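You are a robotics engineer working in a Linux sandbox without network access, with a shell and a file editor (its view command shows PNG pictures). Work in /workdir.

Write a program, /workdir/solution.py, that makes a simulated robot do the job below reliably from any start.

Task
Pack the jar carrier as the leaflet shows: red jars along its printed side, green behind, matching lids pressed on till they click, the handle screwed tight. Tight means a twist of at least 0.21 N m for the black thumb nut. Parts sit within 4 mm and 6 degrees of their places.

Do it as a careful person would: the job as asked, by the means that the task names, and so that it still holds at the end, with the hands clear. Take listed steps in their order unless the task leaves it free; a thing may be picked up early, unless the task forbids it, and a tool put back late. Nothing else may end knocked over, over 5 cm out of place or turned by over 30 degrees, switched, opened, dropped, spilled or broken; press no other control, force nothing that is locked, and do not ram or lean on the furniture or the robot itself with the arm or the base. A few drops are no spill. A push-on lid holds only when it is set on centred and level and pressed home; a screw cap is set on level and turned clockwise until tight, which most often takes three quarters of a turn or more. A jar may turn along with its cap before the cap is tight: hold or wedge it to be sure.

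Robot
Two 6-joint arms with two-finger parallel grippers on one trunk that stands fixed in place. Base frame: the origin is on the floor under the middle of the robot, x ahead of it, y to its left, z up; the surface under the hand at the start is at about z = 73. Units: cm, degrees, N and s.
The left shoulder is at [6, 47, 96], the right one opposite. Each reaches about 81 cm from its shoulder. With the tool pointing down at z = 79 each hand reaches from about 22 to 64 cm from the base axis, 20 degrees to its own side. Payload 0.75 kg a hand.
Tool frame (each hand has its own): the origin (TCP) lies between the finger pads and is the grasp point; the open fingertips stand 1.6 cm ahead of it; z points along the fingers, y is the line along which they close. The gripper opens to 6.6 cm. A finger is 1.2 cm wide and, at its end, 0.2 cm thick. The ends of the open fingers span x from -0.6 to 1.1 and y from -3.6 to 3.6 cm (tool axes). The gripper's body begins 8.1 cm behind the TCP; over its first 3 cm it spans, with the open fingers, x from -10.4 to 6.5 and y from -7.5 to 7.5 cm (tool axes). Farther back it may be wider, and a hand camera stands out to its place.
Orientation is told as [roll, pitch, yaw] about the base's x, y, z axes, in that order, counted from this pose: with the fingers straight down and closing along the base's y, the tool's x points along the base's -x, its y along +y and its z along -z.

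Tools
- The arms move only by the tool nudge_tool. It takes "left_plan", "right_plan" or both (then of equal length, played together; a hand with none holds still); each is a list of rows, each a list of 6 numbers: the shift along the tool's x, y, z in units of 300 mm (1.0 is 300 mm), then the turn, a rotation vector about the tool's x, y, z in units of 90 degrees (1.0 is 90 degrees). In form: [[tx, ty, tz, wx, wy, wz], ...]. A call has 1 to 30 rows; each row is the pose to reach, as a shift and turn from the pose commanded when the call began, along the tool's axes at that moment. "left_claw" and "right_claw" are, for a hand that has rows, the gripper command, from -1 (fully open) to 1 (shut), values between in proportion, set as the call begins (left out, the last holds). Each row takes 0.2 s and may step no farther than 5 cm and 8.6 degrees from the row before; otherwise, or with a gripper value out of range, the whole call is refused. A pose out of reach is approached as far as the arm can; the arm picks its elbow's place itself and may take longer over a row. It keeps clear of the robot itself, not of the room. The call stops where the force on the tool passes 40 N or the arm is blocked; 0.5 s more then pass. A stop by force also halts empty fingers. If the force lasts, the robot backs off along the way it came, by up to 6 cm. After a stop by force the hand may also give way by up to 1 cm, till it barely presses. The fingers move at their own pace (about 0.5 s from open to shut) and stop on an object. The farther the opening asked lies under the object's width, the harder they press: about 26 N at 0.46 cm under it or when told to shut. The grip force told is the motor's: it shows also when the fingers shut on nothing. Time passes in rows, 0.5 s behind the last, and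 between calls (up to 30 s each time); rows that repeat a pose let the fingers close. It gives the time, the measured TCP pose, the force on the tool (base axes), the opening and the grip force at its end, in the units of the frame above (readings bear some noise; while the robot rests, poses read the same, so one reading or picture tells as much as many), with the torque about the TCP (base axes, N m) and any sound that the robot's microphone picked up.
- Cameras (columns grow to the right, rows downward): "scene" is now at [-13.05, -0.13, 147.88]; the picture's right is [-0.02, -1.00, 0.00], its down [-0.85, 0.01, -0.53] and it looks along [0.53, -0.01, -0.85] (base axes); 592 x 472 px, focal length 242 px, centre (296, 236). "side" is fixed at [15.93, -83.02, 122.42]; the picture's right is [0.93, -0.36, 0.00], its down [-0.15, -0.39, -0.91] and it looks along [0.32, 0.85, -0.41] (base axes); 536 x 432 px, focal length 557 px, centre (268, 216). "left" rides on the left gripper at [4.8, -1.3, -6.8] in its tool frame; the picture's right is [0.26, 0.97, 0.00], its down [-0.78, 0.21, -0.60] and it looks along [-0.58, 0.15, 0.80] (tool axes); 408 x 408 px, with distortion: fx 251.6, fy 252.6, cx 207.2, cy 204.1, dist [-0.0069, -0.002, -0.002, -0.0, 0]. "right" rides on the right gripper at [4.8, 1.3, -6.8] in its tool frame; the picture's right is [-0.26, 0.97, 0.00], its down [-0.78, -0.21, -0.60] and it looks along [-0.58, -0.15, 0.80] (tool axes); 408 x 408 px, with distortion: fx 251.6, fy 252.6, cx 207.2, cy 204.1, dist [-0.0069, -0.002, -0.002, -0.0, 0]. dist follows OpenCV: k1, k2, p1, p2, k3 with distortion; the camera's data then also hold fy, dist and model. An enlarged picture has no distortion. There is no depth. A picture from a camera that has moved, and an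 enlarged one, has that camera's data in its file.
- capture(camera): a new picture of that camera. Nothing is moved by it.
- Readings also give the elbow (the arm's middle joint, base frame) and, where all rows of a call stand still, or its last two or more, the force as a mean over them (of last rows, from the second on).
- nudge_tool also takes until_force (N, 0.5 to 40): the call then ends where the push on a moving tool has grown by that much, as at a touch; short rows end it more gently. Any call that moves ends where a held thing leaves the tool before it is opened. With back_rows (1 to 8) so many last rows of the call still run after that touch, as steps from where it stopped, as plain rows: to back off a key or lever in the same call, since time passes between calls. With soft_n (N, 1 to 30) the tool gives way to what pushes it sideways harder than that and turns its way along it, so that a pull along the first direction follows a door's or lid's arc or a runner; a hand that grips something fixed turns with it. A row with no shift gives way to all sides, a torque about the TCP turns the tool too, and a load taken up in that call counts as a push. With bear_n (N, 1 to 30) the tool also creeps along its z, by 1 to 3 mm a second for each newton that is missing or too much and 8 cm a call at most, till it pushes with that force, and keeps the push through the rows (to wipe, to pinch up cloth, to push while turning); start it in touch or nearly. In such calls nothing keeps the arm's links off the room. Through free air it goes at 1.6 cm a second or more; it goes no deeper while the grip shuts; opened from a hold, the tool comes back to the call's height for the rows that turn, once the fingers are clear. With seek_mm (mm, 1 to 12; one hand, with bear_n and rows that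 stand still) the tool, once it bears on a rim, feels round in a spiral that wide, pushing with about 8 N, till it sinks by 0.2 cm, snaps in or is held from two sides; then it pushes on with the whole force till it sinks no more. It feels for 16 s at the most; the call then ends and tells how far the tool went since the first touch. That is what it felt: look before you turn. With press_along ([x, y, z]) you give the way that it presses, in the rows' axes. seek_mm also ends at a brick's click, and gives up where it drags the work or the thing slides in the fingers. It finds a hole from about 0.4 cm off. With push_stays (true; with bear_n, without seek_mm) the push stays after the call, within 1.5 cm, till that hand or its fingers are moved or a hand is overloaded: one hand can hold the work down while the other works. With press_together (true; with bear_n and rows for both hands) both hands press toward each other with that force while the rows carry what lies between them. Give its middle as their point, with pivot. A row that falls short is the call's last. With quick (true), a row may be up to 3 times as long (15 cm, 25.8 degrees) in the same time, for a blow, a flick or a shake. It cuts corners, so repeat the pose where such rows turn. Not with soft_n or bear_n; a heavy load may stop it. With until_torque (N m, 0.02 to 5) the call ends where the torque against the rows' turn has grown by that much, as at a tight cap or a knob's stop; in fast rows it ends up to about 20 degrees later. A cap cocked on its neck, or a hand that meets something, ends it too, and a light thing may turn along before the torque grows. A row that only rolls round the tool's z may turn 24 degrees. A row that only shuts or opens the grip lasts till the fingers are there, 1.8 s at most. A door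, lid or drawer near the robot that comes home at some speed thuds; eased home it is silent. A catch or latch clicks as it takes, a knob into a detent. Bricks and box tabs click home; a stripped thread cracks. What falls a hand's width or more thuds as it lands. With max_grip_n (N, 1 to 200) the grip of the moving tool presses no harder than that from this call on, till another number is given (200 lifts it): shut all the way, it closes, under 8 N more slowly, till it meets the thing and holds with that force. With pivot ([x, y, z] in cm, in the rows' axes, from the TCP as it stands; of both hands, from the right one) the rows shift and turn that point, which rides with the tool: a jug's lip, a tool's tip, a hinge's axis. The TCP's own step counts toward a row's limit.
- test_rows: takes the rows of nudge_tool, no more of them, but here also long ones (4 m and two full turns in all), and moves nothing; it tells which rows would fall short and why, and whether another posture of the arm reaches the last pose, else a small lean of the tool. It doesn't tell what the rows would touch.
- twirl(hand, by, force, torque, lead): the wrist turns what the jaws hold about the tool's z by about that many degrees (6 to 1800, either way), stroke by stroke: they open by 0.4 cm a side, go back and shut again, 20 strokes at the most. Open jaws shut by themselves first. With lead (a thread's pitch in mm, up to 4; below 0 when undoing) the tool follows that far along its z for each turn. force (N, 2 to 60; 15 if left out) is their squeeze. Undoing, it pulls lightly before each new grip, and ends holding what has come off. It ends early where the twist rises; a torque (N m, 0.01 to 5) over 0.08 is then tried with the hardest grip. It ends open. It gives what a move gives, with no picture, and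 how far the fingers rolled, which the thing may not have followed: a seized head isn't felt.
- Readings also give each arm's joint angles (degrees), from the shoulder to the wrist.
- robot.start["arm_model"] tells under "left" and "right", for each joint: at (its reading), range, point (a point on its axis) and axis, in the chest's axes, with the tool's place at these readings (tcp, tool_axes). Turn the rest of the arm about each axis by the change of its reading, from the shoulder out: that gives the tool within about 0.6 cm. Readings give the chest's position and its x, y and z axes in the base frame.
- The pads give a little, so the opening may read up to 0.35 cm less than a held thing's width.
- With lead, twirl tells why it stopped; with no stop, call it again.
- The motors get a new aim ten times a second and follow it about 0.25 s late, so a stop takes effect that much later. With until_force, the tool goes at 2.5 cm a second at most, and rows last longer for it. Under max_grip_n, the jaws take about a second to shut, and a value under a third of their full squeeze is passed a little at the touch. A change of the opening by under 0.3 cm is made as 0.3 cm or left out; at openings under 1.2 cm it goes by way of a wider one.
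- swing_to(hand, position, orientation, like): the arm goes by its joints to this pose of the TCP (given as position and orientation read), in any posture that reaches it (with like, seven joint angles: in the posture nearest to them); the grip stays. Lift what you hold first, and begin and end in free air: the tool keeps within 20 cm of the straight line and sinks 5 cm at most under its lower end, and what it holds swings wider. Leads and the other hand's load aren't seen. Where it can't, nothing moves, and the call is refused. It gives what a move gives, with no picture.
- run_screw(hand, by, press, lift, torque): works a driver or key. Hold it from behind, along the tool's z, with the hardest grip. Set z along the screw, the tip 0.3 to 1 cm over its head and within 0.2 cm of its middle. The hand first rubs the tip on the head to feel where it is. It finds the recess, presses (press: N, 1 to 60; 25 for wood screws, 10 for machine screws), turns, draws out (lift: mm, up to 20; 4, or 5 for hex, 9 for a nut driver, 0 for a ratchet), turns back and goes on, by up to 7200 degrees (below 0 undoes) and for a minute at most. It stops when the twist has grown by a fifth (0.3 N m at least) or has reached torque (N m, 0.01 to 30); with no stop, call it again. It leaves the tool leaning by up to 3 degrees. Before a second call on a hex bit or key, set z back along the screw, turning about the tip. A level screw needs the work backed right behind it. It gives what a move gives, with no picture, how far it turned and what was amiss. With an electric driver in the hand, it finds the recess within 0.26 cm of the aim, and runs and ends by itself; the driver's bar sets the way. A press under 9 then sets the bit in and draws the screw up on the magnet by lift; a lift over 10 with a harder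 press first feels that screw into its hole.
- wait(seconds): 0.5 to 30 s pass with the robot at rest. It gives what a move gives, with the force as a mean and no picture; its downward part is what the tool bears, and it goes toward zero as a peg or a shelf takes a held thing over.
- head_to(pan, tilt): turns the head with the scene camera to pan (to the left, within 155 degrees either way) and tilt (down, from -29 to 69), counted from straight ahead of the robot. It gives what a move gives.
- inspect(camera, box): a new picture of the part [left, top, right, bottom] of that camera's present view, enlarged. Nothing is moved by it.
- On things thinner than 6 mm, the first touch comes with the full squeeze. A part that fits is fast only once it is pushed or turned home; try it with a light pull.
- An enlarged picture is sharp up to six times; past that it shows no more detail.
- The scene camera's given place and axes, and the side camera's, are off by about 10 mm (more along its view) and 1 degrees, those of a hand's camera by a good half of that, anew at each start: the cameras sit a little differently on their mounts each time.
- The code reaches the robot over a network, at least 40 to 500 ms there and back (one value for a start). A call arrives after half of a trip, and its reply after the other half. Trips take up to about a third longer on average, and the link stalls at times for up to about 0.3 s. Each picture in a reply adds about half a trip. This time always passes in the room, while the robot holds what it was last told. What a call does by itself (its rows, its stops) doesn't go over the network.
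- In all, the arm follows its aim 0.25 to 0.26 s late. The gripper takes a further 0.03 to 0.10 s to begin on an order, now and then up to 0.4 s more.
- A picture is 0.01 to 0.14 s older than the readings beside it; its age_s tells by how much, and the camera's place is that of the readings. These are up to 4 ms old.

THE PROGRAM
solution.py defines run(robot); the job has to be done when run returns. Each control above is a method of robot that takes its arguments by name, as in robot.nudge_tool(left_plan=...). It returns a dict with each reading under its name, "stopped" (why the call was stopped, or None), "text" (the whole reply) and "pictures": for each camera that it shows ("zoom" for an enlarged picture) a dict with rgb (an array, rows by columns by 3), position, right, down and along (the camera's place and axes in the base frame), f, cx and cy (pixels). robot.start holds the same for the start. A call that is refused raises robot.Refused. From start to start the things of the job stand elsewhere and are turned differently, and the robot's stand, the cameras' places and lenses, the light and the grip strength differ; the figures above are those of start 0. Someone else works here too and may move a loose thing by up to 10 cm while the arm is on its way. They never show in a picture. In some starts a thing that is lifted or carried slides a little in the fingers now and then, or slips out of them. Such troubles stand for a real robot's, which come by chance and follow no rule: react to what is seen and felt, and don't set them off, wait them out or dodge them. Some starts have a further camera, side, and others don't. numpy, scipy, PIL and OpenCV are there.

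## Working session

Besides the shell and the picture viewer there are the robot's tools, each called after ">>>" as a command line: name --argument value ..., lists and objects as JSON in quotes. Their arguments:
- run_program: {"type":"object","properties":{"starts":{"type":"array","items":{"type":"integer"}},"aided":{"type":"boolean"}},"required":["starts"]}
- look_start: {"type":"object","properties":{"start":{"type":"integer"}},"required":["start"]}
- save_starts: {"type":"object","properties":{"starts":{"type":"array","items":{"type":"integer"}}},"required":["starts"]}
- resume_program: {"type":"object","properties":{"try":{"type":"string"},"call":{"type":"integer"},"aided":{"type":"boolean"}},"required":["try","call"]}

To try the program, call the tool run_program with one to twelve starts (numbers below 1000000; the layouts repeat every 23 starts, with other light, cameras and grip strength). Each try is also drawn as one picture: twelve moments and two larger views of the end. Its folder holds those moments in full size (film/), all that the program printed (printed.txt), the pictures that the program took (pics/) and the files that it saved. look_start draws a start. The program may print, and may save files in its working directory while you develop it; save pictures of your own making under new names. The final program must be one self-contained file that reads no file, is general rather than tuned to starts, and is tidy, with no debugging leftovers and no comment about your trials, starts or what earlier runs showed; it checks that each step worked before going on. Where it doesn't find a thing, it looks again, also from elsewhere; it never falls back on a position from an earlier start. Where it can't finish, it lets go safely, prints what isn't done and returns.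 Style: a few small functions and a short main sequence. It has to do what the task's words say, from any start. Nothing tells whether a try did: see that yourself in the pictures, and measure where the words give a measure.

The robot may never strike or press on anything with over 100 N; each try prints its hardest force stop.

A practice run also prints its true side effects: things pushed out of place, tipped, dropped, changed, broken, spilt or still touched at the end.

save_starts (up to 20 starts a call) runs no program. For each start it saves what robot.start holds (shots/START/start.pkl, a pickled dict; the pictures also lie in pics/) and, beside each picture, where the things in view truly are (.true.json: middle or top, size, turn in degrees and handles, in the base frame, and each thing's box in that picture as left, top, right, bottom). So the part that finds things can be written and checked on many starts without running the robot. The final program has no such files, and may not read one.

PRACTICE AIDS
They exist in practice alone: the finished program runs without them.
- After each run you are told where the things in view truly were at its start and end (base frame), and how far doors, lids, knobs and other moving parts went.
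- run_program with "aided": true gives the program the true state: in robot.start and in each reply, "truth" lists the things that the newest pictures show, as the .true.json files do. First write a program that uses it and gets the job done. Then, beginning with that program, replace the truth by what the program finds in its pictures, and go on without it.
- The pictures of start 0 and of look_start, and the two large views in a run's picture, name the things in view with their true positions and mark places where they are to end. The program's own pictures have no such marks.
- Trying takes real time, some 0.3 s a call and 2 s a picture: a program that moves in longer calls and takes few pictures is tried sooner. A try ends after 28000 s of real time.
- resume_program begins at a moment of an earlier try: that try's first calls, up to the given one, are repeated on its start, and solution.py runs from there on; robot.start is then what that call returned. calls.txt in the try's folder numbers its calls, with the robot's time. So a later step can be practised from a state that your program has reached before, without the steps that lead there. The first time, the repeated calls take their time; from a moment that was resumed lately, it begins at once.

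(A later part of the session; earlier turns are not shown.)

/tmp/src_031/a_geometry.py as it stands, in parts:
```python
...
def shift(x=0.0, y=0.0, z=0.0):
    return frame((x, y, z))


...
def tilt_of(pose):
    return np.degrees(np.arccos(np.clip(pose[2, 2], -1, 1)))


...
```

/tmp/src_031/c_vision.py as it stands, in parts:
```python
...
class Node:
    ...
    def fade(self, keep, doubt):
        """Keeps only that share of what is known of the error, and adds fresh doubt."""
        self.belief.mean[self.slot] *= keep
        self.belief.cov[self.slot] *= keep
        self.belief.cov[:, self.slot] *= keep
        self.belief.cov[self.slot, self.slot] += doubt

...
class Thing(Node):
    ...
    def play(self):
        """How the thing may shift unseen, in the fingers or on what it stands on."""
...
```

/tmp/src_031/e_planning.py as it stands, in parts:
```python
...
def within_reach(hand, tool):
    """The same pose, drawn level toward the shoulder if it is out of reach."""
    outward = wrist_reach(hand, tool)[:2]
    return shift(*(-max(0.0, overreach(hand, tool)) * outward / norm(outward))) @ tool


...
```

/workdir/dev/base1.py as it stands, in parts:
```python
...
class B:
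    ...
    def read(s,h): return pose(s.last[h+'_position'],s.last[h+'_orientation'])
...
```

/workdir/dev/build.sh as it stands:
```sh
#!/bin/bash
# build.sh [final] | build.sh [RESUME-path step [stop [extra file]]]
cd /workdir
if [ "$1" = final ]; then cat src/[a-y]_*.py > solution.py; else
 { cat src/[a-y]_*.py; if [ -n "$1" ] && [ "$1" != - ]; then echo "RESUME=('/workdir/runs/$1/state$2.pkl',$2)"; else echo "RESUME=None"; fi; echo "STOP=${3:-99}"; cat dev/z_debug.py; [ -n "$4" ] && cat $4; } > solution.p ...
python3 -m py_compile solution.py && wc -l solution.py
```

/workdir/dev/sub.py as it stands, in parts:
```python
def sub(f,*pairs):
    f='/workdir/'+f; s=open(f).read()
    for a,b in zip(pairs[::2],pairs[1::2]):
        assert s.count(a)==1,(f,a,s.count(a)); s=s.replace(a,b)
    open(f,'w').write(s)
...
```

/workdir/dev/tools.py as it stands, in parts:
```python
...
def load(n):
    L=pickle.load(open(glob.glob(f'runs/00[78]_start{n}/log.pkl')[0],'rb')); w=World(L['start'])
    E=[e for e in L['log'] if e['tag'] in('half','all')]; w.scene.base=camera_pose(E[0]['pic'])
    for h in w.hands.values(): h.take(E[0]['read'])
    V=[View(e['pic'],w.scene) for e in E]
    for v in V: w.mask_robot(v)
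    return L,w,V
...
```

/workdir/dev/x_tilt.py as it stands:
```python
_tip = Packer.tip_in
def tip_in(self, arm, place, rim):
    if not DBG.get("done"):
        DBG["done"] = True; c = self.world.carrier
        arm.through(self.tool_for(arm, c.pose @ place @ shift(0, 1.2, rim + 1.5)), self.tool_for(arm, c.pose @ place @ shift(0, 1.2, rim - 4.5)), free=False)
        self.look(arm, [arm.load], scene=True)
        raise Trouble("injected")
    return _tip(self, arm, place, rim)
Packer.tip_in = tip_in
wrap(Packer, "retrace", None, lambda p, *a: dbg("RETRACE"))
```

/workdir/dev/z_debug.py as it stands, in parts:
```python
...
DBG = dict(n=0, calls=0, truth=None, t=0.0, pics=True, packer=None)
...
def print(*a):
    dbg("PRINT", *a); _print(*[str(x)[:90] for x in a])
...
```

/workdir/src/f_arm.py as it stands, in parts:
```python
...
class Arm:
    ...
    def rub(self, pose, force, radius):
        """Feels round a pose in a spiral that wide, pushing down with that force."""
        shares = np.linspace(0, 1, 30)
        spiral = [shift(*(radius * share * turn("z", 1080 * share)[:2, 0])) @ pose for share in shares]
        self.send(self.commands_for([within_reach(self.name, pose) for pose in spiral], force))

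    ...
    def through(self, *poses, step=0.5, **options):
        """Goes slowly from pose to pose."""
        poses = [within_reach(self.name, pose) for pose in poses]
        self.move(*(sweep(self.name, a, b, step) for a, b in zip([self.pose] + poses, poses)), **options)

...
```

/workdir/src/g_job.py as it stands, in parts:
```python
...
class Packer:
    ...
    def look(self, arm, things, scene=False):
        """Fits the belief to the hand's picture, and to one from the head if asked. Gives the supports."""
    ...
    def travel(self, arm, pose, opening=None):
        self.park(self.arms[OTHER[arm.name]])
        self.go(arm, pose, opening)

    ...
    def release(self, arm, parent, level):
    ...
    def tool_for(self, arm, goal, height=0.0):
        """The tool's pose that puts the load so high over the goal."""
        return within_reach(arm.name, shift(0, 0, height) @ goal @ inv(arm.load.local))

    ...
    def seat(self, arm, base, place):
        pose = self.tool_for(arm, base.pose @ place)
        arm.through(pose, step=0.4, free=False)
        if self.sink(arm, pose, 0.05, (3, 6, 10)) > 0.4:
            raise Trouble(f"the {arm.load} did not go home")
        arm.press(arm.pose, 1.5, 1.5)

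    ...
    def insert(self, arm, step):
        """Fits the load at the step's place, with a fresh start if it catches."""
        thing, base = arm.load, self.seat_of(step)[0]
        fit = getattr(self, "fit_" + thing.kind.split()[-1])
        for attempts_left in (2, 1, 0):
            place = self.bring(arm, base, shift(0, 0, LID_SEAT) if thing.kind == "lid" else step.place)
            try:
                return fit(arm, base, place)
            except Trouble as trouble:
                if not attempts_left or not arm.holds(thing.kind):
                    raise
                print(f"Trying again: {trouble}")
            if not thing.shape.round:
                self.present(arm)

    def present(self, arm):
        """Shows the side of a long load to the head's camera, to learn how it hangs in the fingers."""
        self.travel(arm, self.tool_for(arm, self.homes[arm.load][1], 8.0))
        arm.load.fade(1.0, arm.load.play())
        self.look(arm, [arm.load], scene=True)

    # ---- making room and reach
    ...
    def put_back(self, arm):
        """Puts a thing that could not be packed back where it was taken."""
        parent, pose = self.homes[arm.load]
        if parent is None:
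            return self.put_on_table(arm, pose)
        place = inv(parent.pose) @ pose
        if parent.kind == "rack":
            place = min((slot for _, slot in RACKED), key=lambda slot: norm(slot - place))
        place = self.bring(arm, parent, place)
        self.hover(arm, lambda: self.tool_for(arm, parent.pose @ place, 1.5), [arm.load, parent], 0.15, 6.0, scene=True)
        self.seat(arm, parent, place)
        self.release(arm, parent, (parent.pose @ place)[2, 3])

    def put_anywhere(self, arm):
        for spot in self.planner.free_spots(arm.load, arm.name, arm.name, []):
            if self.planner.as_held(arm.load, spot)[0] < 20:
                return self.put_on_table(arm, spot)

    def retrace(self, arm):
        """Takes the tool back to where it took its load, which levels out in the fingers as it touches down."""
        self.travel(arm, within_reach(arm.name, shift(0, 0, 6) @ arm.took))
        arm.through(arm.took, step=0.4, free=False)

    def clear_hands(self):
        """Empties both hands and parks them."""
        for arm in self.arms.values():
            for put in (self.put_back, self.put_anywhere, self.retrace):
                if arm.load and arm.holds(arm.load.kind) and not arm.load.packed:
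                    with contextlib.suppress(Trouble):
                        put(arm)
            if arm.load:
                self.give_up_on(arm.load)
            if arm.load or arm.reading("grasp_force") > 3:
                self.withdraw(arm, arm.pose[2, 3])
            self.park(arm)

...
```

View /tmp/m.png

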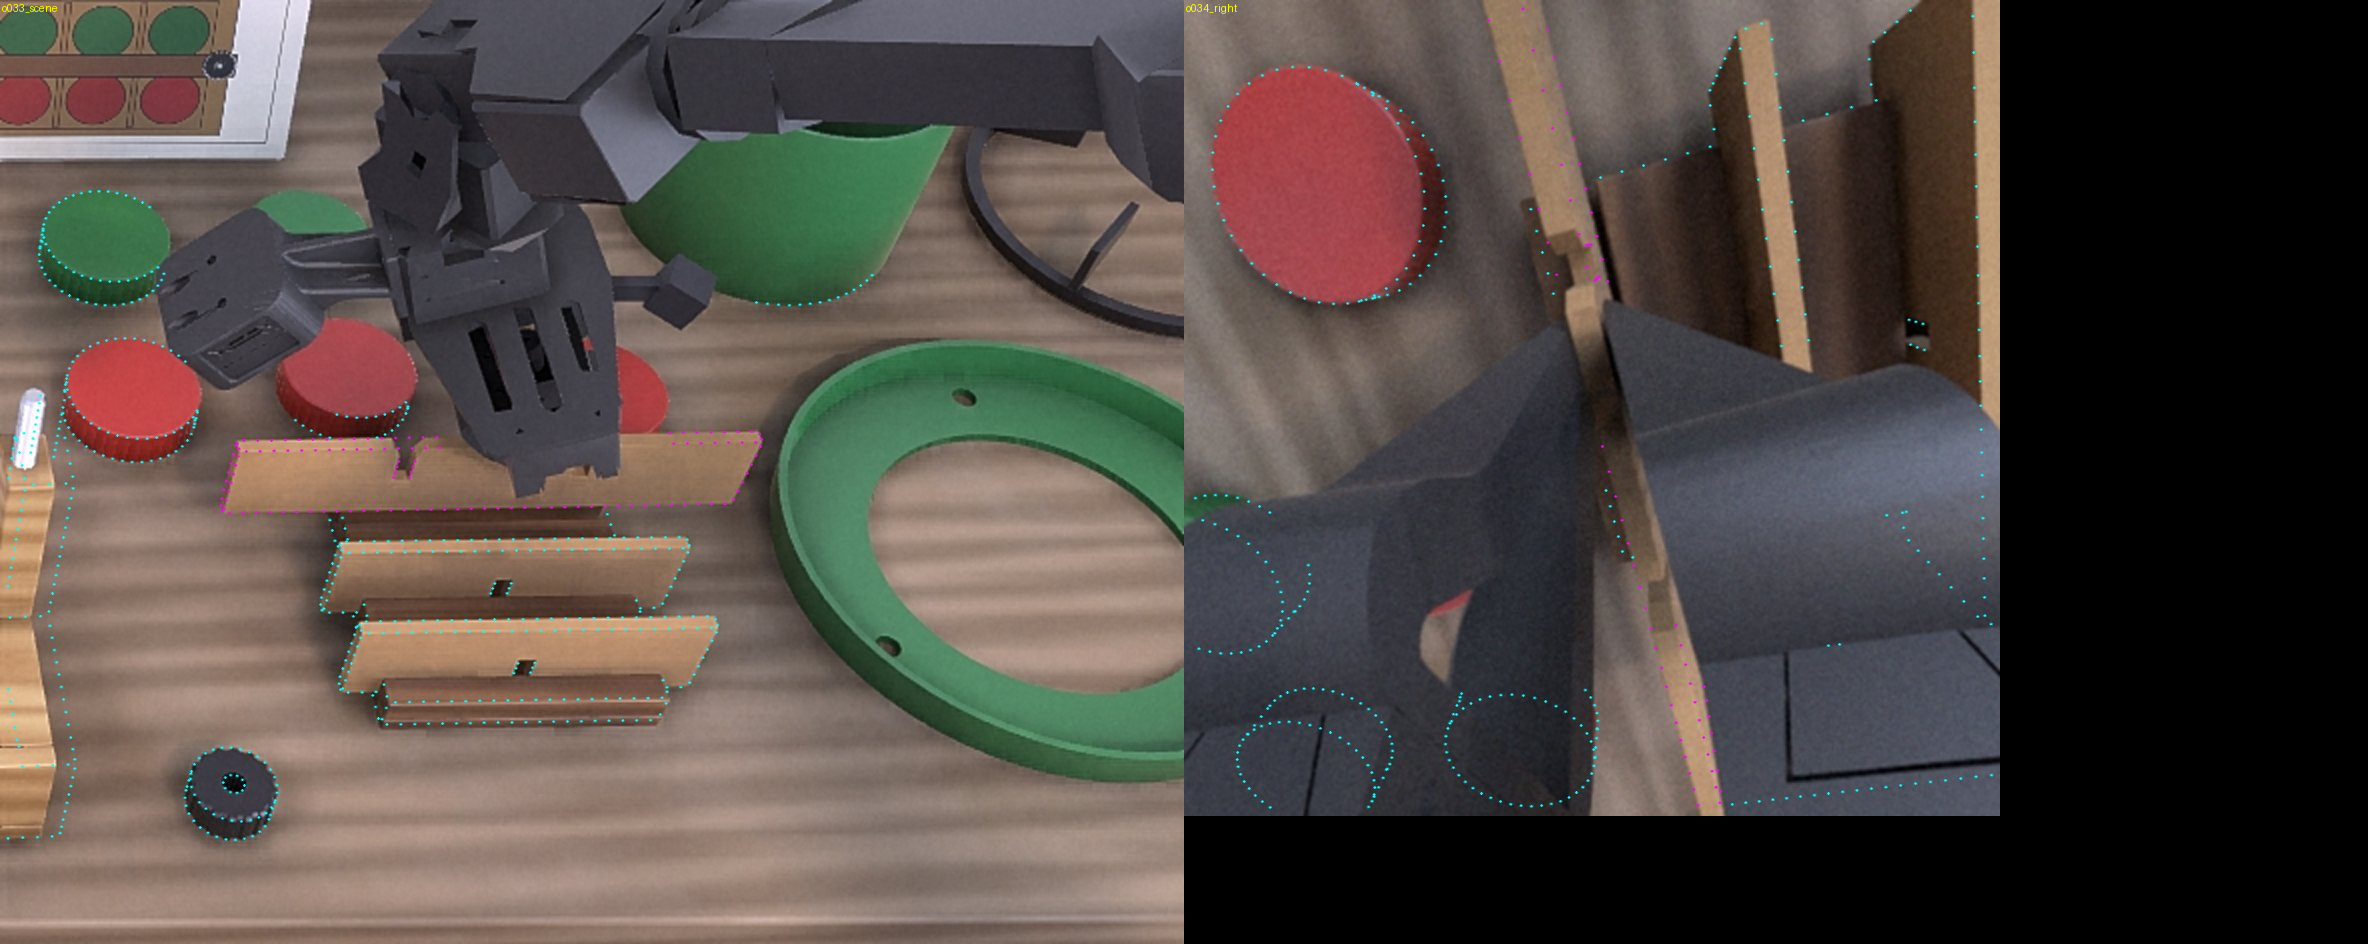

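```bash
cd /workdir && cat runs/02[3-9]_*/log.txt runs/03[01]_*/log.txt 2>/dev/null | grep PRINT | sed 's/.*PRINT //' | sed 's/red \|green //' | sort | uniq -c | sort -rn | head -40; ls -d runs/02[3-9]_* runs/03[01]_* | wc -l
```

```text
     33 The carrier is packed.
     11 Looking again: the lid sits badly and is out of reach
     10 Looking again: no loose handle is to be seen
      9 Looking again: the jar is not where it was
      8 trial 0 toppled 0 lacking [] []
      7 the hand met something
      7 Looking again: stopped in row 5 (left hand): the held thing left the tool; the commanded pose is now the measuone
      6 trial 1 toppled 0 lacking [] []
      4 trial 0 toppled 1 lacking [] [[63.0, 20.0]]
      3 trial 1 toppled 1 lacking [] [[63.0, 20.0]]
      3 Trying again: the nut did not find its stud
      3 Looking again: the short divider is not where it was
      3 Looking again: the nut is not where it was
      3 Looking again: stopped in row 6 (left hand): the held thing left the tool; the commanded pose is now the measuone
      2 trial 1 toppled 0 lacking ['jar'] []
      2 Trying again: the long divider has shifted
      2 SystemError: STOP
      2 Looking again: the long divider is not where it was
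      2 Looking again: the long divider can't be put down as it is held
      2 Looking again: the fingers did not close on the long divider
      2 Looking again: the carrier has shifted
      2 Looking again: stopped in row 7 (left hand): the held thing left the tool; the commanded pose is now the measuone
      2 Looking again: no loose long divider is to be seen
      1 trial 1 toppled 2 lacking [] [[39.0, 21.0], [63.0, 20.0]]
      1 trial 1 toppled 1 lacking [] [[62.0, 20.0]]
      1 trial 1 toppled 1 lacking [] [[59.0, 24.0]]
      1 trial 1 toppled 1 lacking [] [[52.0, 23.0]]
      1 trial 1 toppled 1 lacking [] [[37.0, 15.0]]
      1 trial 1 toppled 1 lacking [] [[35.0, 31.0]]
      1 trial 0 toppled 1 lacking [] [[62.0, 20.0]]
      1 trial 0 toppled 1 lacking [] [[54.0, 23.0]]
      1 trial 0 toppled 1 lacking [] [[53.0, 15.0]]
      1 trial 0 toppled 1 lacking [] [[49.0, 26.0]]
      1 trial 0 toppled 1 lacking [] [[40.0, 11.0]]
      1 trial 0 toppled 1 lacking [] [[37.0, 23.0]]
      1 trial 0 toppled 1 lacking [] [[32.0, 20.0]]
      1 trial 0 toppled 1 lacking [] [[31.0, 20.0]]
      1 the jar met something on the table
      1 the jar is not where it was
      1 the jar did not stay where it was put
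50
```

```bash
cd /workdir && python3 - <<'EOF'
import cv2,glob
fs=sorted(glob.glob('runs/033_start63/pics/*'))
print(len(fs), fs[60:75])
im=cv2.imread('runs/032_start63/o029_scene.jpg')
cv2.imwrite('/tmp/m.png', cv2.resize(im[460:750,280:740],None,fx=2.5,fy=2.5,interpolation=cv2.INTER_CUBIC))
EOF
sed -n '/^class Thing/,/^class View/p' src/c_vision.py
```

```text
154 ['runs/033_start63/pics/093_right.json', 'runs/033_start63/pics/093_right.png', 'runs/033_start63/pics/096_zoom.json', 'runs/033_start63/pics/096_zoom.png', 'runs/033_start63/pics/097_right.json', 'runs/033_start63/pics/097_right.png', 'runs/033_start63/pics/099_zoom.json', 'runs/033_start63/pics/099_zoom.png', 'runs/033_start63/pics/100_right.json', 'runs/033_start63/pics/100_right.png', 'runs/033_start63/pics/112_zoom.json', 'runs/033_start63/pics/112_zoom.png', 'runs/033_start63/pics/113_zoom.json', 'runs/033_start63/pics/113_zoom.png', 'runs/033_start63/pics/114_zoom.json']
class Thing(Node):
    """A part of the job. `holder` is the hand that holds it, if one does, `packed` tells that it was put in,
    and `twist` is the greatest twist that it bore."""

    def __init__(self, belief, kind):
        super().__init__(belief, None, np.eye(4), np.zeros((6, 6)))
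        self.kind, self.shape = kind, SHAPES[kind]
        self.redness, self.twist, self.lost, self.packed, self.holder = 0.0, 0.0, False, False, None

    @property
    def colour(self):
        return "" if self.kind not in ("jar", "lid") else "red" if self.redness > 0 else "green"

    @property
    def missing(self):
        return self.lost or isinstance(self.parent, Thing) and self.parent.missing

    def __repr__(self):
        return f"{self.colour} {self.kind}".strip()

    @property
    def top(self):
        return apply(self.pose, self.shape.corners)[:, 2].max()

    @property
    def rest(self):
        """Its pose in a level frame under it."""
        return self.shape.on_side if toppled(self.pose) else np.eye(4)

    @property
    def body(self):
        """What moves when this thing is pushed: a lid that is on takes its jar along."""
        return self.parent if getattr(self.parent, "kind", "") == "jar" else self

    def play(self):
        """How the thing may shift unseen, in the fingers or on what it stands on."""
        if self.holder:
            carry = adjoint(inv(self.local))
            return carry @ (NUT_IN_HAND if self.kind == "nut" else IN_HAND) @ carry.T
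        if self.packed and "divider" in self.kind:
            return self.shape.sliding(self.pose, 0.08, 2.0 if self.kind == "short divider" else 0.3)
        return self.shape.sliding(self.pose, 0.25, 1.2) * (4 if toppled(self.pose) else 1)

    def slid_to(self, pose, cm, degrees):
        self.put(pose, self.shape.sliding(pose, cm, degrees))

    def loosen(self):
        self.body.fade(1.0, self.play() / 9)

    def hold(self, hand, local):
        self.holder, self.base = hand, local
        self.attach(hand.tool, local, np.zeros((6, 6)))
        self.fade(0.0, self.play() / 4)

    def set_down(self, parent, level):
        """Takes the thing to be standing where it is let go, at that height."""
        pose, self.holder = standing(*self.pose[:2, 3], yaw_of(self.pose @ inv(self.rest)), level) @ self.rest, None
        self.put(pose, self.play() + spread((0, 0, 0.04), (0.3, 0.3, 0)) * bool(parent), parent)
        if self.body is not self:
            parent.put(pose @ shift(0, 0, -LID_SEAT), self.play(), parent.parent)
            self.attach(parent, shift(0, 0, LID_SEAT), spread(0.03, (0.3, 0.3, 0)))


# ---------------------------------------------------------------- pictures

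def ramp(value, low, high):
    return np.clip((value - low) / (high - low), 0, 1)


def thinned(rows, count):
    return rows[np.linspace(0, len(rows) - 1, min(count, len(rows))).astype(int)]


def camera_pose(picture):
    axes = np.array([picture["right"], picture["down"], picture["along"]]).T
    return frame(picture["position"], Rotation.from_matrix(axes).as_matrix())


class View:
```

```bash
cd /workdir && export OMP_NUM_THREADS=1 OPENBLAS_NUM_THREADS=1; python3 - <<'EOF'
exec(open('dev/sub.py').read())
sub('src/g_job.py', '''                self.present(arm)

    def present(self, arm):
        """Shows the side of a long load to the head's camera, to learn how it hangs in the fingers."""
        self.travel(arm, self.tool_for(arm, self.homes[arm.load][1], 8.0))
        arm.load.fade(1.0, arm.load.play())
        self.look(arm, [arm.load], scene=True)
''', '''                self.level(arm)

    def retrace(self, arm):
        """Takes the tool back to where it took its load, which levels out in the fingers as it touches down."""
        self.travel(arm, within_reach(arm.name, shift(0, 0, 8) @ arm.took))
        arm.through(arm.took, step=0.4, free=False)

    def level(self, arm):
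        """Shows the side of a long load to the head's camera, and touches it down if it hangs askew in the fingers."""
        self.travel(arm, self.tool_for(arm, self.homes[arm.load][1], 8.0))
        arm.load.fade(1.0, arm.load.play())
        self.look(arm, [arm.load], scene=True)
        if tilt_of(arm.took @ arm.load.local) > 6:
            self.retrace(arm)
            self.look(arm, [arm.load], scene=True)
''', '''    def retrace(self, arm):
        """Takes the tool back to where it took its load, which levels out in the fingers as it touches down."""
        self.travel(arm, within_reach(arm.name, shift(0, 0, 6) @ arm.took))
        arm.through(arm.took, step=0.4, free=False)

    def clear_hands''', '''    def clear_hands''',
'''        self.seat(arm, parent, place)
        self.release(arm, parent, (parent.pose @ place)[2, 3])
''', '''        try:
            self.seat(arm, parent, place)
        except Trouble:
            arm.rub(self.tool_for(arm, parent.pose @ place, 0.9), 3, 0.6)
            self.seat(arm, parent, place)
        self.release(arm, parent, (parent.pose @ place)[2, 3])
''')
EOF
dev/build.sh - 0 99; python3 dev/smoke.py 9 | tail -2; grep -n "STEP\|injected" runs/033_start63/log.txt | head; dev/build.sh 031_start63 0 1 dev/x_tilt.py
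```

```text
2404 solution.py
The carrier is packed.
calls 498 sim 492.0 real 61
1:   9    0.0 STEP 0  long divider
72:  66  144.3 PRINT Trying again: injected
2414 solution.py
```

>>> resume_program --try "031_start63" --call 9

```text
start 63: the program ran to its end; ended at 232 s after 103 calls; force stops 0; side effects: none; picture: runs/034_start63/film.png
truly, at the start (base frame, cm): jar carrier middle [52.9, -1.9, 80.5], turned -86.0 degrees; long divider middle [48.0, -30.3, 75.4], turned -89.0 degrees; short divider middle [41.0, -30.4, 75.4], turned -89.0 degrees; short divider middle [44.5, -30.3, 75.4], turned -89.0 degrees; smooth paste jar middle [44.1, 14.2, 76.4], turned -88.0 degrees; smooth paste jar middle [51.3, 15.9, 76.4], turned 4.0 degrees; smooth paste jar middle [58.8, 16.4, 76.4], turned -89.0 degrees; crunchy paste jar middle [39.9, 24.1, 76.4], turned -76.0 degrees; crunchy paste jar middle [50.0, 23.8, 76.4], turned -75.0 degrees; crunchy paste jar middle [70.9, 20.5, 76.4], turned -69.0 degrees; carrier handle middle [51.8, 31.4, 73.8], turned 0.0 degrees; red jar lid middle [54.2, -18.4, 73.7], turned -90.0 degrees; red jar lid middle [55.2, -27.0, 73.7], turned -93.0 degrees; red jar lid middle [54.1, -36.6, 73.7], turned -84.0 degrees; green jar lid middle [62.5, -18.3, 73.7], turned -90.0 degrees; green jar lid middle [62.5, -26.6, 73.7], turned -90.0 degrees
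truly, at the end (base frame, cm): jar carrier middle [41.4, -1.6, 80.5], turned -87.0 degrees; long divider middle [41.5, -1.6, 75.6], turned -87.0 degrees; short divider middle [40.8, -30.4, 75.4], turned -90.0 degrees; short divider middle [44.3, -30.4, 75.4], turned -90.0 degrees; smooth paste jar middle [44.1, 14.2, 76.4], turned -88.0 degrees; smooth paste jar middle [51.3, 15.9, 76.4], turned 4.0 degrees; smooth paste jar middle [58.8, 16.4, 76.4], turned -89.0 degrees; crunchy paste jar middle [39.9, 24.1, 76.4], turned -76.0 degrees; crunchy paste jar middle [50.0, 23.8, 76.4], turned -75.0 degrees; crunchy paste jar middle [70.9, 20.5, 76.4], turned -69.0 degrees; carrier handle middle [51.8, 31.4, 73.8], turned 0.0 degrees; red jar lid middle [54.2, -18.4, 73.7], turned -90.0 degrees; red jar lid middle [55.2, -27.0, 73.7], turned -93.0 degrees; red jar lid middle [54.1, -36.6, 73.7], turned -84.0 degrees; green jar lid middle [62.5, -18.3, 73.7], turned -90.0 degrees; green jar lid middle [62.5, -26.6, 73.7], turned -90.0 degrees
Trying again: injected
SystemError: STOP
calls 112 sim 231.1 real 319
```

```bash
cd /workdir && awk '/injected/{f=1} f' runs/034_start63/log.txt | head -60 | cut -c1-200
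```

```text
  66  144.1 PRINT Trying again: injected
  67  153.4  move r [5, 12, 5] to [ 48.15 -31.65  84.86] lean 20 err [ 0.11 -0.04 -0.06] 0.6 dq [-0.18  0.11 -0.12  0.14 -0.16  0.32] F [1.3, 0.5, 1.6] w 0.38
  68  153.4   look#27 scene mean 0.73 n9 long divider 0.91 d[-0.03 -0.15 -0.13] tilt 1.8 LOW short divider:0.09 short divider:0.09
  69  153.4   look#28 right mean 0.65 n9  LOW green lid:0.38 short divider:0.41 nut:0.19
  69  153.4 RETRACE
  70  158.1  move r [4] to [ 48.16 -31.95  85.01] lean 0 err [0.04 0.11 0.23] 0.2 dq [ 0.09 -0.16 -0.24  0.05  0.28 -0.09] F [4.1, 2.3, -0.2] w 0.38
  71  163.2  move r [21] to [ 48.16 -31.95  77.01] lean 0 err [0.07 0.79 0.95] 1.2 dq [ 0.7  -1.18 -0.08  0.67  0.28 -0.27] F [-1.2, 2.3, 14.4] w 0.38
  72  163.2   look#29 scene mean 0.71 n9 long divider 0.89 d[ 0.03 -0.62 -0.64] tilt 0.9 LOW short divider:0.06 short divider:0.07
  73  163.2   look#30 right mean 0.55 n6  LOW green lid:0.13 short divider:0.20
  73  163.2 BRING carrier [0.  0.  0.8]
  74  172.9  move r [7, 12, 2] to [41.75 -3.46 90.71] lean 1 err [-0.07  0.09  0.34] 0.1 dq [ 0.13 -0.1  -0.45 -0.05  0.43  0.13] F [3.7, 5.0, 0.6] w 0.38
  75  172.9   look#31 scene mean 0.96 n10 long divider 0.97 d[ 0.03 -0.    0.  ] tilt 0.6; carrier 0.92 d[-0.06  0.04  0.  ] 
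  76  172.9   look#32 right mean 0.63 n3  LOW green jar:0.17
  76  172.9 TIP_IN [-0.   0.   0.8]
  77  176.8  move r [2] to [41.71 -3.43 90.16] lean 1 err [-0.14  0.14 -0.11] 0.3 dq [ 0.13  0.23 -0.21  0.2   0.11  0.02] F [0.8, 1.2, 0.8] w 0.38
  78  179.1  move r [4, 2] to [41.7  -3.3  89.19] lean 4 err [-0.   -0.14 -0.11] 0.3 dq [-0.07  0.04  0.12 -0.04  0.14 -0.17] F [0.3, 1.5, 0.6] w 0.38
  79  179.1   look#33 scene mean 0.93 n10 long divider 0.75 d[-0.01  0.01 -0.04] tilt 3.4; carrier 0.90 d[-0.  0.  0.] 
  80  179.1   look#34 right mean 0.50 n2  LOW green jar:0.23
  81  183.3  move r [2, 2] to [41.69 -3.31 89.26] lean 5 err [ 0.05 -0.13 -0.14] 0.1 dq [-0.12 -0.08  0.4  -0.03 -0.26 -0.21] F [0.8, 1.0, 0.7] w 0.38
  82  183.3   look#35 scene mean 0.94 n10 long divider 0.80 d[-0.    0.01  0.01] tilt 3.6; carrier 0.91 d[0. 0. 0.] 
  83  183.3   look#36 right mean 0.69 n3  LOW green jar:0.24
  84  186.6  move r [2, 2] to [41.68 -3.32 89.27] lean 4 err [-0.03 -0.22 -0.14] 0.5 dq [-0.1   0.01  0.23 -0.05  0.25  0.02] F [-1.3, -1.6, -0.7] w 0.38
  85  186.6   look#37 scene mean 0.93 n10 long divider 0.80 d[-0.01 -0.01 -0.02] tilt 3.4; carrier 0.91 d[ 0. -0.  0.] 
  86  186.6   look#38 right mean 0.66 n3  LOW green jar:0.20
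  87  190.9  move r [2, 2] to [41.68 -3.31 89.31] lean 4 err [ 0.12 -0.12 -0.08] 0.3 dq [-0.15 -0.24  0.6  -0.04 -0.59  0.01] F [-0.8, -1.8, 0.4] w 0.38
  88  190.9   look#39 scene mean 0.94 n10 long divider 0.90 d[-0.02 -0.05  0.  ] tilt 3.7; carrier 0.91 d[-0. -0.  0.] 
  89  190.9   look#40 right mean 0.67 n3  LOW green jar:0.23
  90  196.6  move r [4, 3, 7] to [41.71 -3.88 87.46] lean 1 err [-0.01  0.11  0.08] 0.4 dq [ 0.04  0.   -0.16  0.12 -0.03 -0.25] F [-4.3, -5.2, -0.8] w 0.38
  91  196.6   look#41 scene mean 0.95 n8 long divider 0.96 d[-0.01  0.03 -0.01] tilt 0.3 
  92  196.6   look#42 right mean 0.62 n3  LOW green jar:0.22
  92  196.6 TIP_IN [-0.   0.   0.8]
  93  202.0  move r [10] to [41.68 -3.4  82.94] lean 1 err [0.19 0.06 0.3 ] 0.7 dq [-0.08 -0.37  0.13 -0.07 -0.41 -0.07] F [1.9, 0.5, 0.6] w 0.38
  94  204.3  move r [4, 2] to [41.68 -3.27 81.97] lean 4 err [0.19 0.03 0.08] 0.1 dq [-0.13  0.3  -0.74  0.    0.45  0.04] F [0.1, 0.1, 1.4] w 0.38
  95  204.3   look#43 scene mean 0.94 n8 long divider 0.94 d[ 0.01  0.02 -0.02] tilt 3.6; carrier 0.93 d[0.   0.08 0.  ] 
  96  204.3   look#44 right mean 0.48 n5  LOW green jar:0.35 green jar:0.23 red jar:0.45
  97  209.0  move r [2, 2] to [41.68 -3.2  82.  ] lean 4 err [-0.21 -0.02 -0.26] 0.4 dq [0.14 0.18 0.16 0.01 0.08 0.09] F [-2.3, -2.2, 0.8] w 0.38
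  98  209.0   look#45 scene mean 0.94 n8 long divider 0.96 d[ 0.01  0.   -0.03] tilt 3.5; carrier 0.94 d[0.   0.05 0.  ] 
  99  209.0   look#46 right mean 0.47 n6  LOW green jar:0.41 green jar:0.25 red jar:0.36
 100  213.5  move r [2, 2] to [41.68 -3.16 82.02] lean 4 err [-0.12  0.04 -0.33] 0.1 dq [ 0.13  0.22  0.21 -0.04 -0.35  0.04] F [2.2, 2.1, 0.4] w 0.38
 101  213.5   look#47 scene mean 0.94 n8 long divider 0.93 d[ 0.01  0.01 -0.02] tilt 3.6; carrier 0.92 d[0.01 0.08 0.  ] 
 102  213.5   look#48 right mean 0.45 n5  LOW green jar:0.48 green jar:0.21 red jar:0.27 handle:0.50
 103  220.2  move r [3, 3, 7] to [41.72 -3.67 80.21] lean 1 err [-0.2   0.3   0.31] 0.7 dq [ 0.17 -0.38  0.13  0.55 -0.17 -0.3 ] F [-4.1, -3.9, 0.9] w 0.38
 104  220.2   look#49 scene mean 0.95 n8 long divider 0.91 d[0.   0.   0.02] tilt 0.6 
 105  220.2   look#50 right mean 0.41 n6  LOW green jar:0.48 green jar:0.25 green jar:0.18 red jar:0.49 red jar:0.30
 105  220.2 SEAT carrier [-0.   0.   0.8]
 106  225.6  move r [9] to [41.69 -3.24 77.29] lean 1 err [-0.01 -0.01  0.18] 0.3 dq [-0.06 -0.35  0.34  0.2  -0.15 -0.34] F [-4.1, -4.8, 1.1] w 0.38
 107  226.9  press r 3 err [ 0.04  0.04 -0.01] 0.2 dq [ 0.01 -0.05  0.11 -0.03 -0.28  0.01] F [-1.4, -3.2, 1.4] T [-0.01, 0.0, 0.02] w 0.38
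 108  227.9  press r 1.5 err [-0.03 -0.03 -0.01] 0.3 dq [ 0.    0.16 -0.29  0.01  0.42 -0.01] F [-4.1, -5.5, 1.7] T [0.16, 0.01, 0.02] w 0.38
 108  227.9 RELEASE carrier
 109  229.2  grip r (1.38,) w 1.36 f 0.0 F [-0.2, -0.6, 1.0]
 110  231.1  move r [5] to [41.79 -3.13 80.52] lean 1 err [-0.09 -0.03  0.01] 0.2 dq [ 0.03 -0.07  0.13  0.06  0.1  -0.04] F [-0.3, -0.4, -1.7] w 1.36
 111  231.1   look#51 scene mean 0.92 n7 long divider 0.86 d[-0.02 -0.03 -0.  ] 
 112  231.1   look#52 right mean 0.56 n7  LOW green jar:0.38 green jar:0.32 red jar:0.34 red jar:0.41
 112  231.1    FAULTS [0.08]
 112  231.1 STEP 1  short divider
 112  231.1 Traceback (most recent call last): / File "solution.py", line 2390, in run / load_state(p, RESUME[0]); resumed(p, RESUME[1]) / File "solution.py", line 2402, in resumed / if number >= k: p
 112  231.1 PRINT SystemError: STOP
 112  231.1 PRINT calls 112 sim 231.1 real 319
```

```bash
cd /workdir && export OMP_NUM_THREADS=1 OPENBLAS_NUM_THREADS=1; cp dev/x_tilt.py dev/x_tilt2.py; cat >> dev/x_tilt2.py <<'EOF'
_re = Packer.retrace
def retrace(self, arm):
    if not DBG.get("skipped"):
        DBG["skipped"] = True; return
    return _re(self, arm)
Packer.retrace = retrace
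EOF
dev/build.sh 031_start63 0 1 dev/x_tilt2.py
```

```text
2420 solution.py
```

>>> resume_program --try "031_start63" --call 9

```text
start 63: the program ran to its end; ended at 271 s after 123 calls; force stops 0; side effects: none; picture: runs/035_start63/film.png
truly, at the start (base frame, cm): jar carrier middle [52.9, -1.9, 80.5], turned -86.0 degrees; long divider middle [48.0, -30.3, 75.4], turned -89.0 degrees; short divider middle [41.0, -30.4, 75.4], turned -89.0 degrees; short divider middle [44.5, -30.3, 75.4], turned -89.0 degrees; smooth paste jar middle [44.1, 14.2, 76.4], turned -88.0 degrees; smooth paste jar middle [51.3, 15.9, 76.4], turned 4.0 degrees; smooth paste jar middle [58.8, 16.4, 76.4], turned -89.0 degrees; crunchy paste jar middle [39.9, 24.1, 76.4], turned -76.0 degrees; crunchy paste jar middle [50.0, 23.8, 76.4], turned -75.0 degrees; crunchy paste jar middle [70.9, 20.5, 76.4], turned -69.0 degrees; carrier handle middle [51.8, 31.4, 73.8], turned 0.0 degrees; red jar lid middle [54.2, -18.4, 73.7], turned -90.0 degrees; red jar lid middle [55.2, -27.0, 73.7], turned -93.0 degrees; red jar lid middle [54.1, -36.6, 73.7], turned -84.0 degrees; green jar lid middle [62.5, -18.3, 73.7], turned -90.0 degrees; green jar lid middle [62.5, -26.6, 73.7], turned -90.0 degrees
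truly, at the end (base frame, cm): jar carrier middle [41.4, -1.4, 80.5], turned -87.0 degrees; long divider middle [41.5, -1.3, 75.6], turned -87.0 degrees; short divider middle [40.7, -30.4, 75.4], turned -90.0 degrees; short divider middle [44.3, -30.4, 75.4], turned -90.0 degrees; smooth paste jar middle [44.1, 14.2, 76.4], turned -88.0 degrees; smooth paste jar middle [51.3, 15.9, 76.4], turned 4.0 degrees; smooth paste jar middle [58.8, 16.4, 76.4], turned -89.0 degrees; crunchy paste jar middle [39.9, 24.1, 76.4], turned -76.0 degrees; crunchy paste jar middle [50.0, 23.8, 76.4], turned -75.0 degrees; crunchy paste jar middle [70.9, 20.5, 76.4], turned -69.0 degrees; carrier handle middle [51.8, 31.4, 73.8], turned 0.0 degrees; red jar lid middle [54.2, -18.4, 73.7], turned -90.0 degrees; red jar lid middle [55.2, -27.0, 73.7], turned -93.0 degrees; red jar lid middle [54.1, -36.6, 73.7], turned -84.0 degrees; green jar lid middle [62.5, -18.3, 73.7], turned -90.0 degrees; green jar lid middle [62.5, -26.6, 73.7], turned -90.0 degrees
Trying again: injected
Looking again: the long divider can't be put down as it is held
SystemError: STOP
calls 132 sim 270.3 real 371
```

```bash
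cd /workdir && awk '/PUT_BACK/{f=1} f' runs/035_start63/log.txt | head -24 | cut -c1-200; export OMP_NUM_THREADS=1 OPENBLAS_NUM_THREADS=1; cp -r src /tmp/src_035; dev/build.sh final; python3 -c "import ast;ast.parse(open('solution.py').read())"; wc -l solution.py
```

```text
  75  162.9 PUT_BACK
  75  162.9 BRING rack [3.5 0.  0.6]
  76  170.3  move r [3] to [ 48.11 -31.53  90.86] lean 19 err [-0.13  0.25 -0.05] 0.4 dq [ 0.35  0.25 -0.29  0.07  0.43  0.09] F [-0.6, 1.2, -1.9] w 0.38
  77  170.3   look#33 scene mean 0.93 n12 long divider 0.91 d[ 0.06 -0.01  0.21] tilt 0.3; rack 0.76 d[-0.18 -0.04  0.  ] 
  78  170.3   look#34 right mean 0.73 n10 rack 0.38 d[ 0.13  0.03 -0.08] LOW carrier:0.23 rack:0.38 nut:0.10
  79  179.3  move r [1, 25] to [ 47.95 -31.56  78.74] lean 19 err [-0.08 -0.04 -0.05] 0.3 dq [-0.09 -0.18  0.4   0.16 -0.4   0.06] F [0.6, 0.2, 0.9] w 0.38
  80  179.3   look#35 scene mean 0.94 n8 long divider 0.92 d[-0.02 -0.07 -0.05] tilt 0.2; rack 0.83 d[-0.01  0.   -0.  ] 
  81  179.3   look#36 right mean 0.61 n7  LOW green lid:0.23 red lid:0.48 green lid:0.29
  82  184.4  move r [2, 2] to [ 47.94 -31.52  78.78] lean 19 err [ 0.01 -0.01 -0.06] 0.2 dq [-0.09  0.11 -0.09  0.16 -0.   -0.15] F [-4.0, -2.6, 1.1] w 0.38
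  83  184.4   look#37 scene mean 0.94 n8 long divider 0.90 d[0.   0.02 0.  ] tilt 0.2; rack 0.84 d[ 0.  0. -0.] 
  84  184.4   look#38 right mean 0.59 n7  LOW green lid:0.15 red lid:0.32 green lid:0.38
  84  184.4 SEAT rack [ 3.5 -0.   0.6]
  85  188.7  move r [4] to [ 47.95 -31.54  77.28] lean 19 err [0.16 0.13 0.99] 0.4 dq [ 0.17 -1.02 -0.34 -0.11  1.07 -0.12] F [-3.8, -1.1, 15.8] w 0.38
  86  190.0  press r 3 err [0.22 0.15 0.98] 0.6 dq [ 0.2  -1.02 -0.3  -0.26  0.86 -0.1 ] F [-2.9, -1.0, 19.5] T [-0.11, 0.12, -0.04] w 0.38
  87  191.2  press r 6 err [0.27 0.16 0.97] 0.9 dq [ 0.2  -1.12 -0.11 -0.39  0.48 -0.01] F [-3.0, 0.5, 23.0] T [-0.32, 0.23, -0.06] w 0.38
  88  192.5  press r 10 err [0.32 0.17 0.96] 1.0 dq [ 0.16 -1.11 -0.12 -0.38  0.33 -0.05] F [-4.1, -1.2, 26.0] T [-0.41, 0.12, -0.01] w 0.38
  89  199.2  rub (3, 0.6) err [ 0.32 -0.16 -0.43] F [-3.0, -1.8, 1.2]
  89  199.2 SEAT rack [ 3.5 -0.   0.6]
  90  200.5  move r [2] to [ 47.95 -31.54  77.28] lean 19 err [ 0.16 -0.1   0.09] 0.2 dq [-0.27  0.02 -0.31  0.19  0.18 -0.31] F [3.9, 2.0, -2.2] w 0.38
  91  201.7  press r 3 err [ 0.14 -0.07  0.04] 0.4 dq [-0.12 -0.05 -0.01 -0.16 -0.22  0.16] F [2.8, 2.9, 0.9] T [-0.1, 0.07, -0.02] w 0.38
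  92  202.8  press r 1.5 err [-0.   -0.    0.01] 0.1 dq [ 0.01 -0.03  0.03 -0.02 -0.03 -0.07] F [2.2, -0.4, -1.5] T [0.02, -0.04, 0.01] w 0.38
  92  202.8 RELEASE rack
  93  204.2  grip r (1.38,) w 1.36 f 0.1 F [1.5, 1.4, -1.2]
  94  205.9  move r [4] to [ 48.05 -31.55  80.3 ] lean 19 err [0.15 0.15 0.16] 0.5 dq [ 0.04 -0.14 -0.19  0.09 -0.13 -0.34] F [1.9, 0.7, -1.1] w 1.36
2281 solution.py
2281 solution.py
```

```bash
cd /workdir && export OMP_NUM_THREADS=1 OPENBLAS_NUM_THREADS=1; dev/build.sh - 0 99
```

```text
2404 solution.py
```

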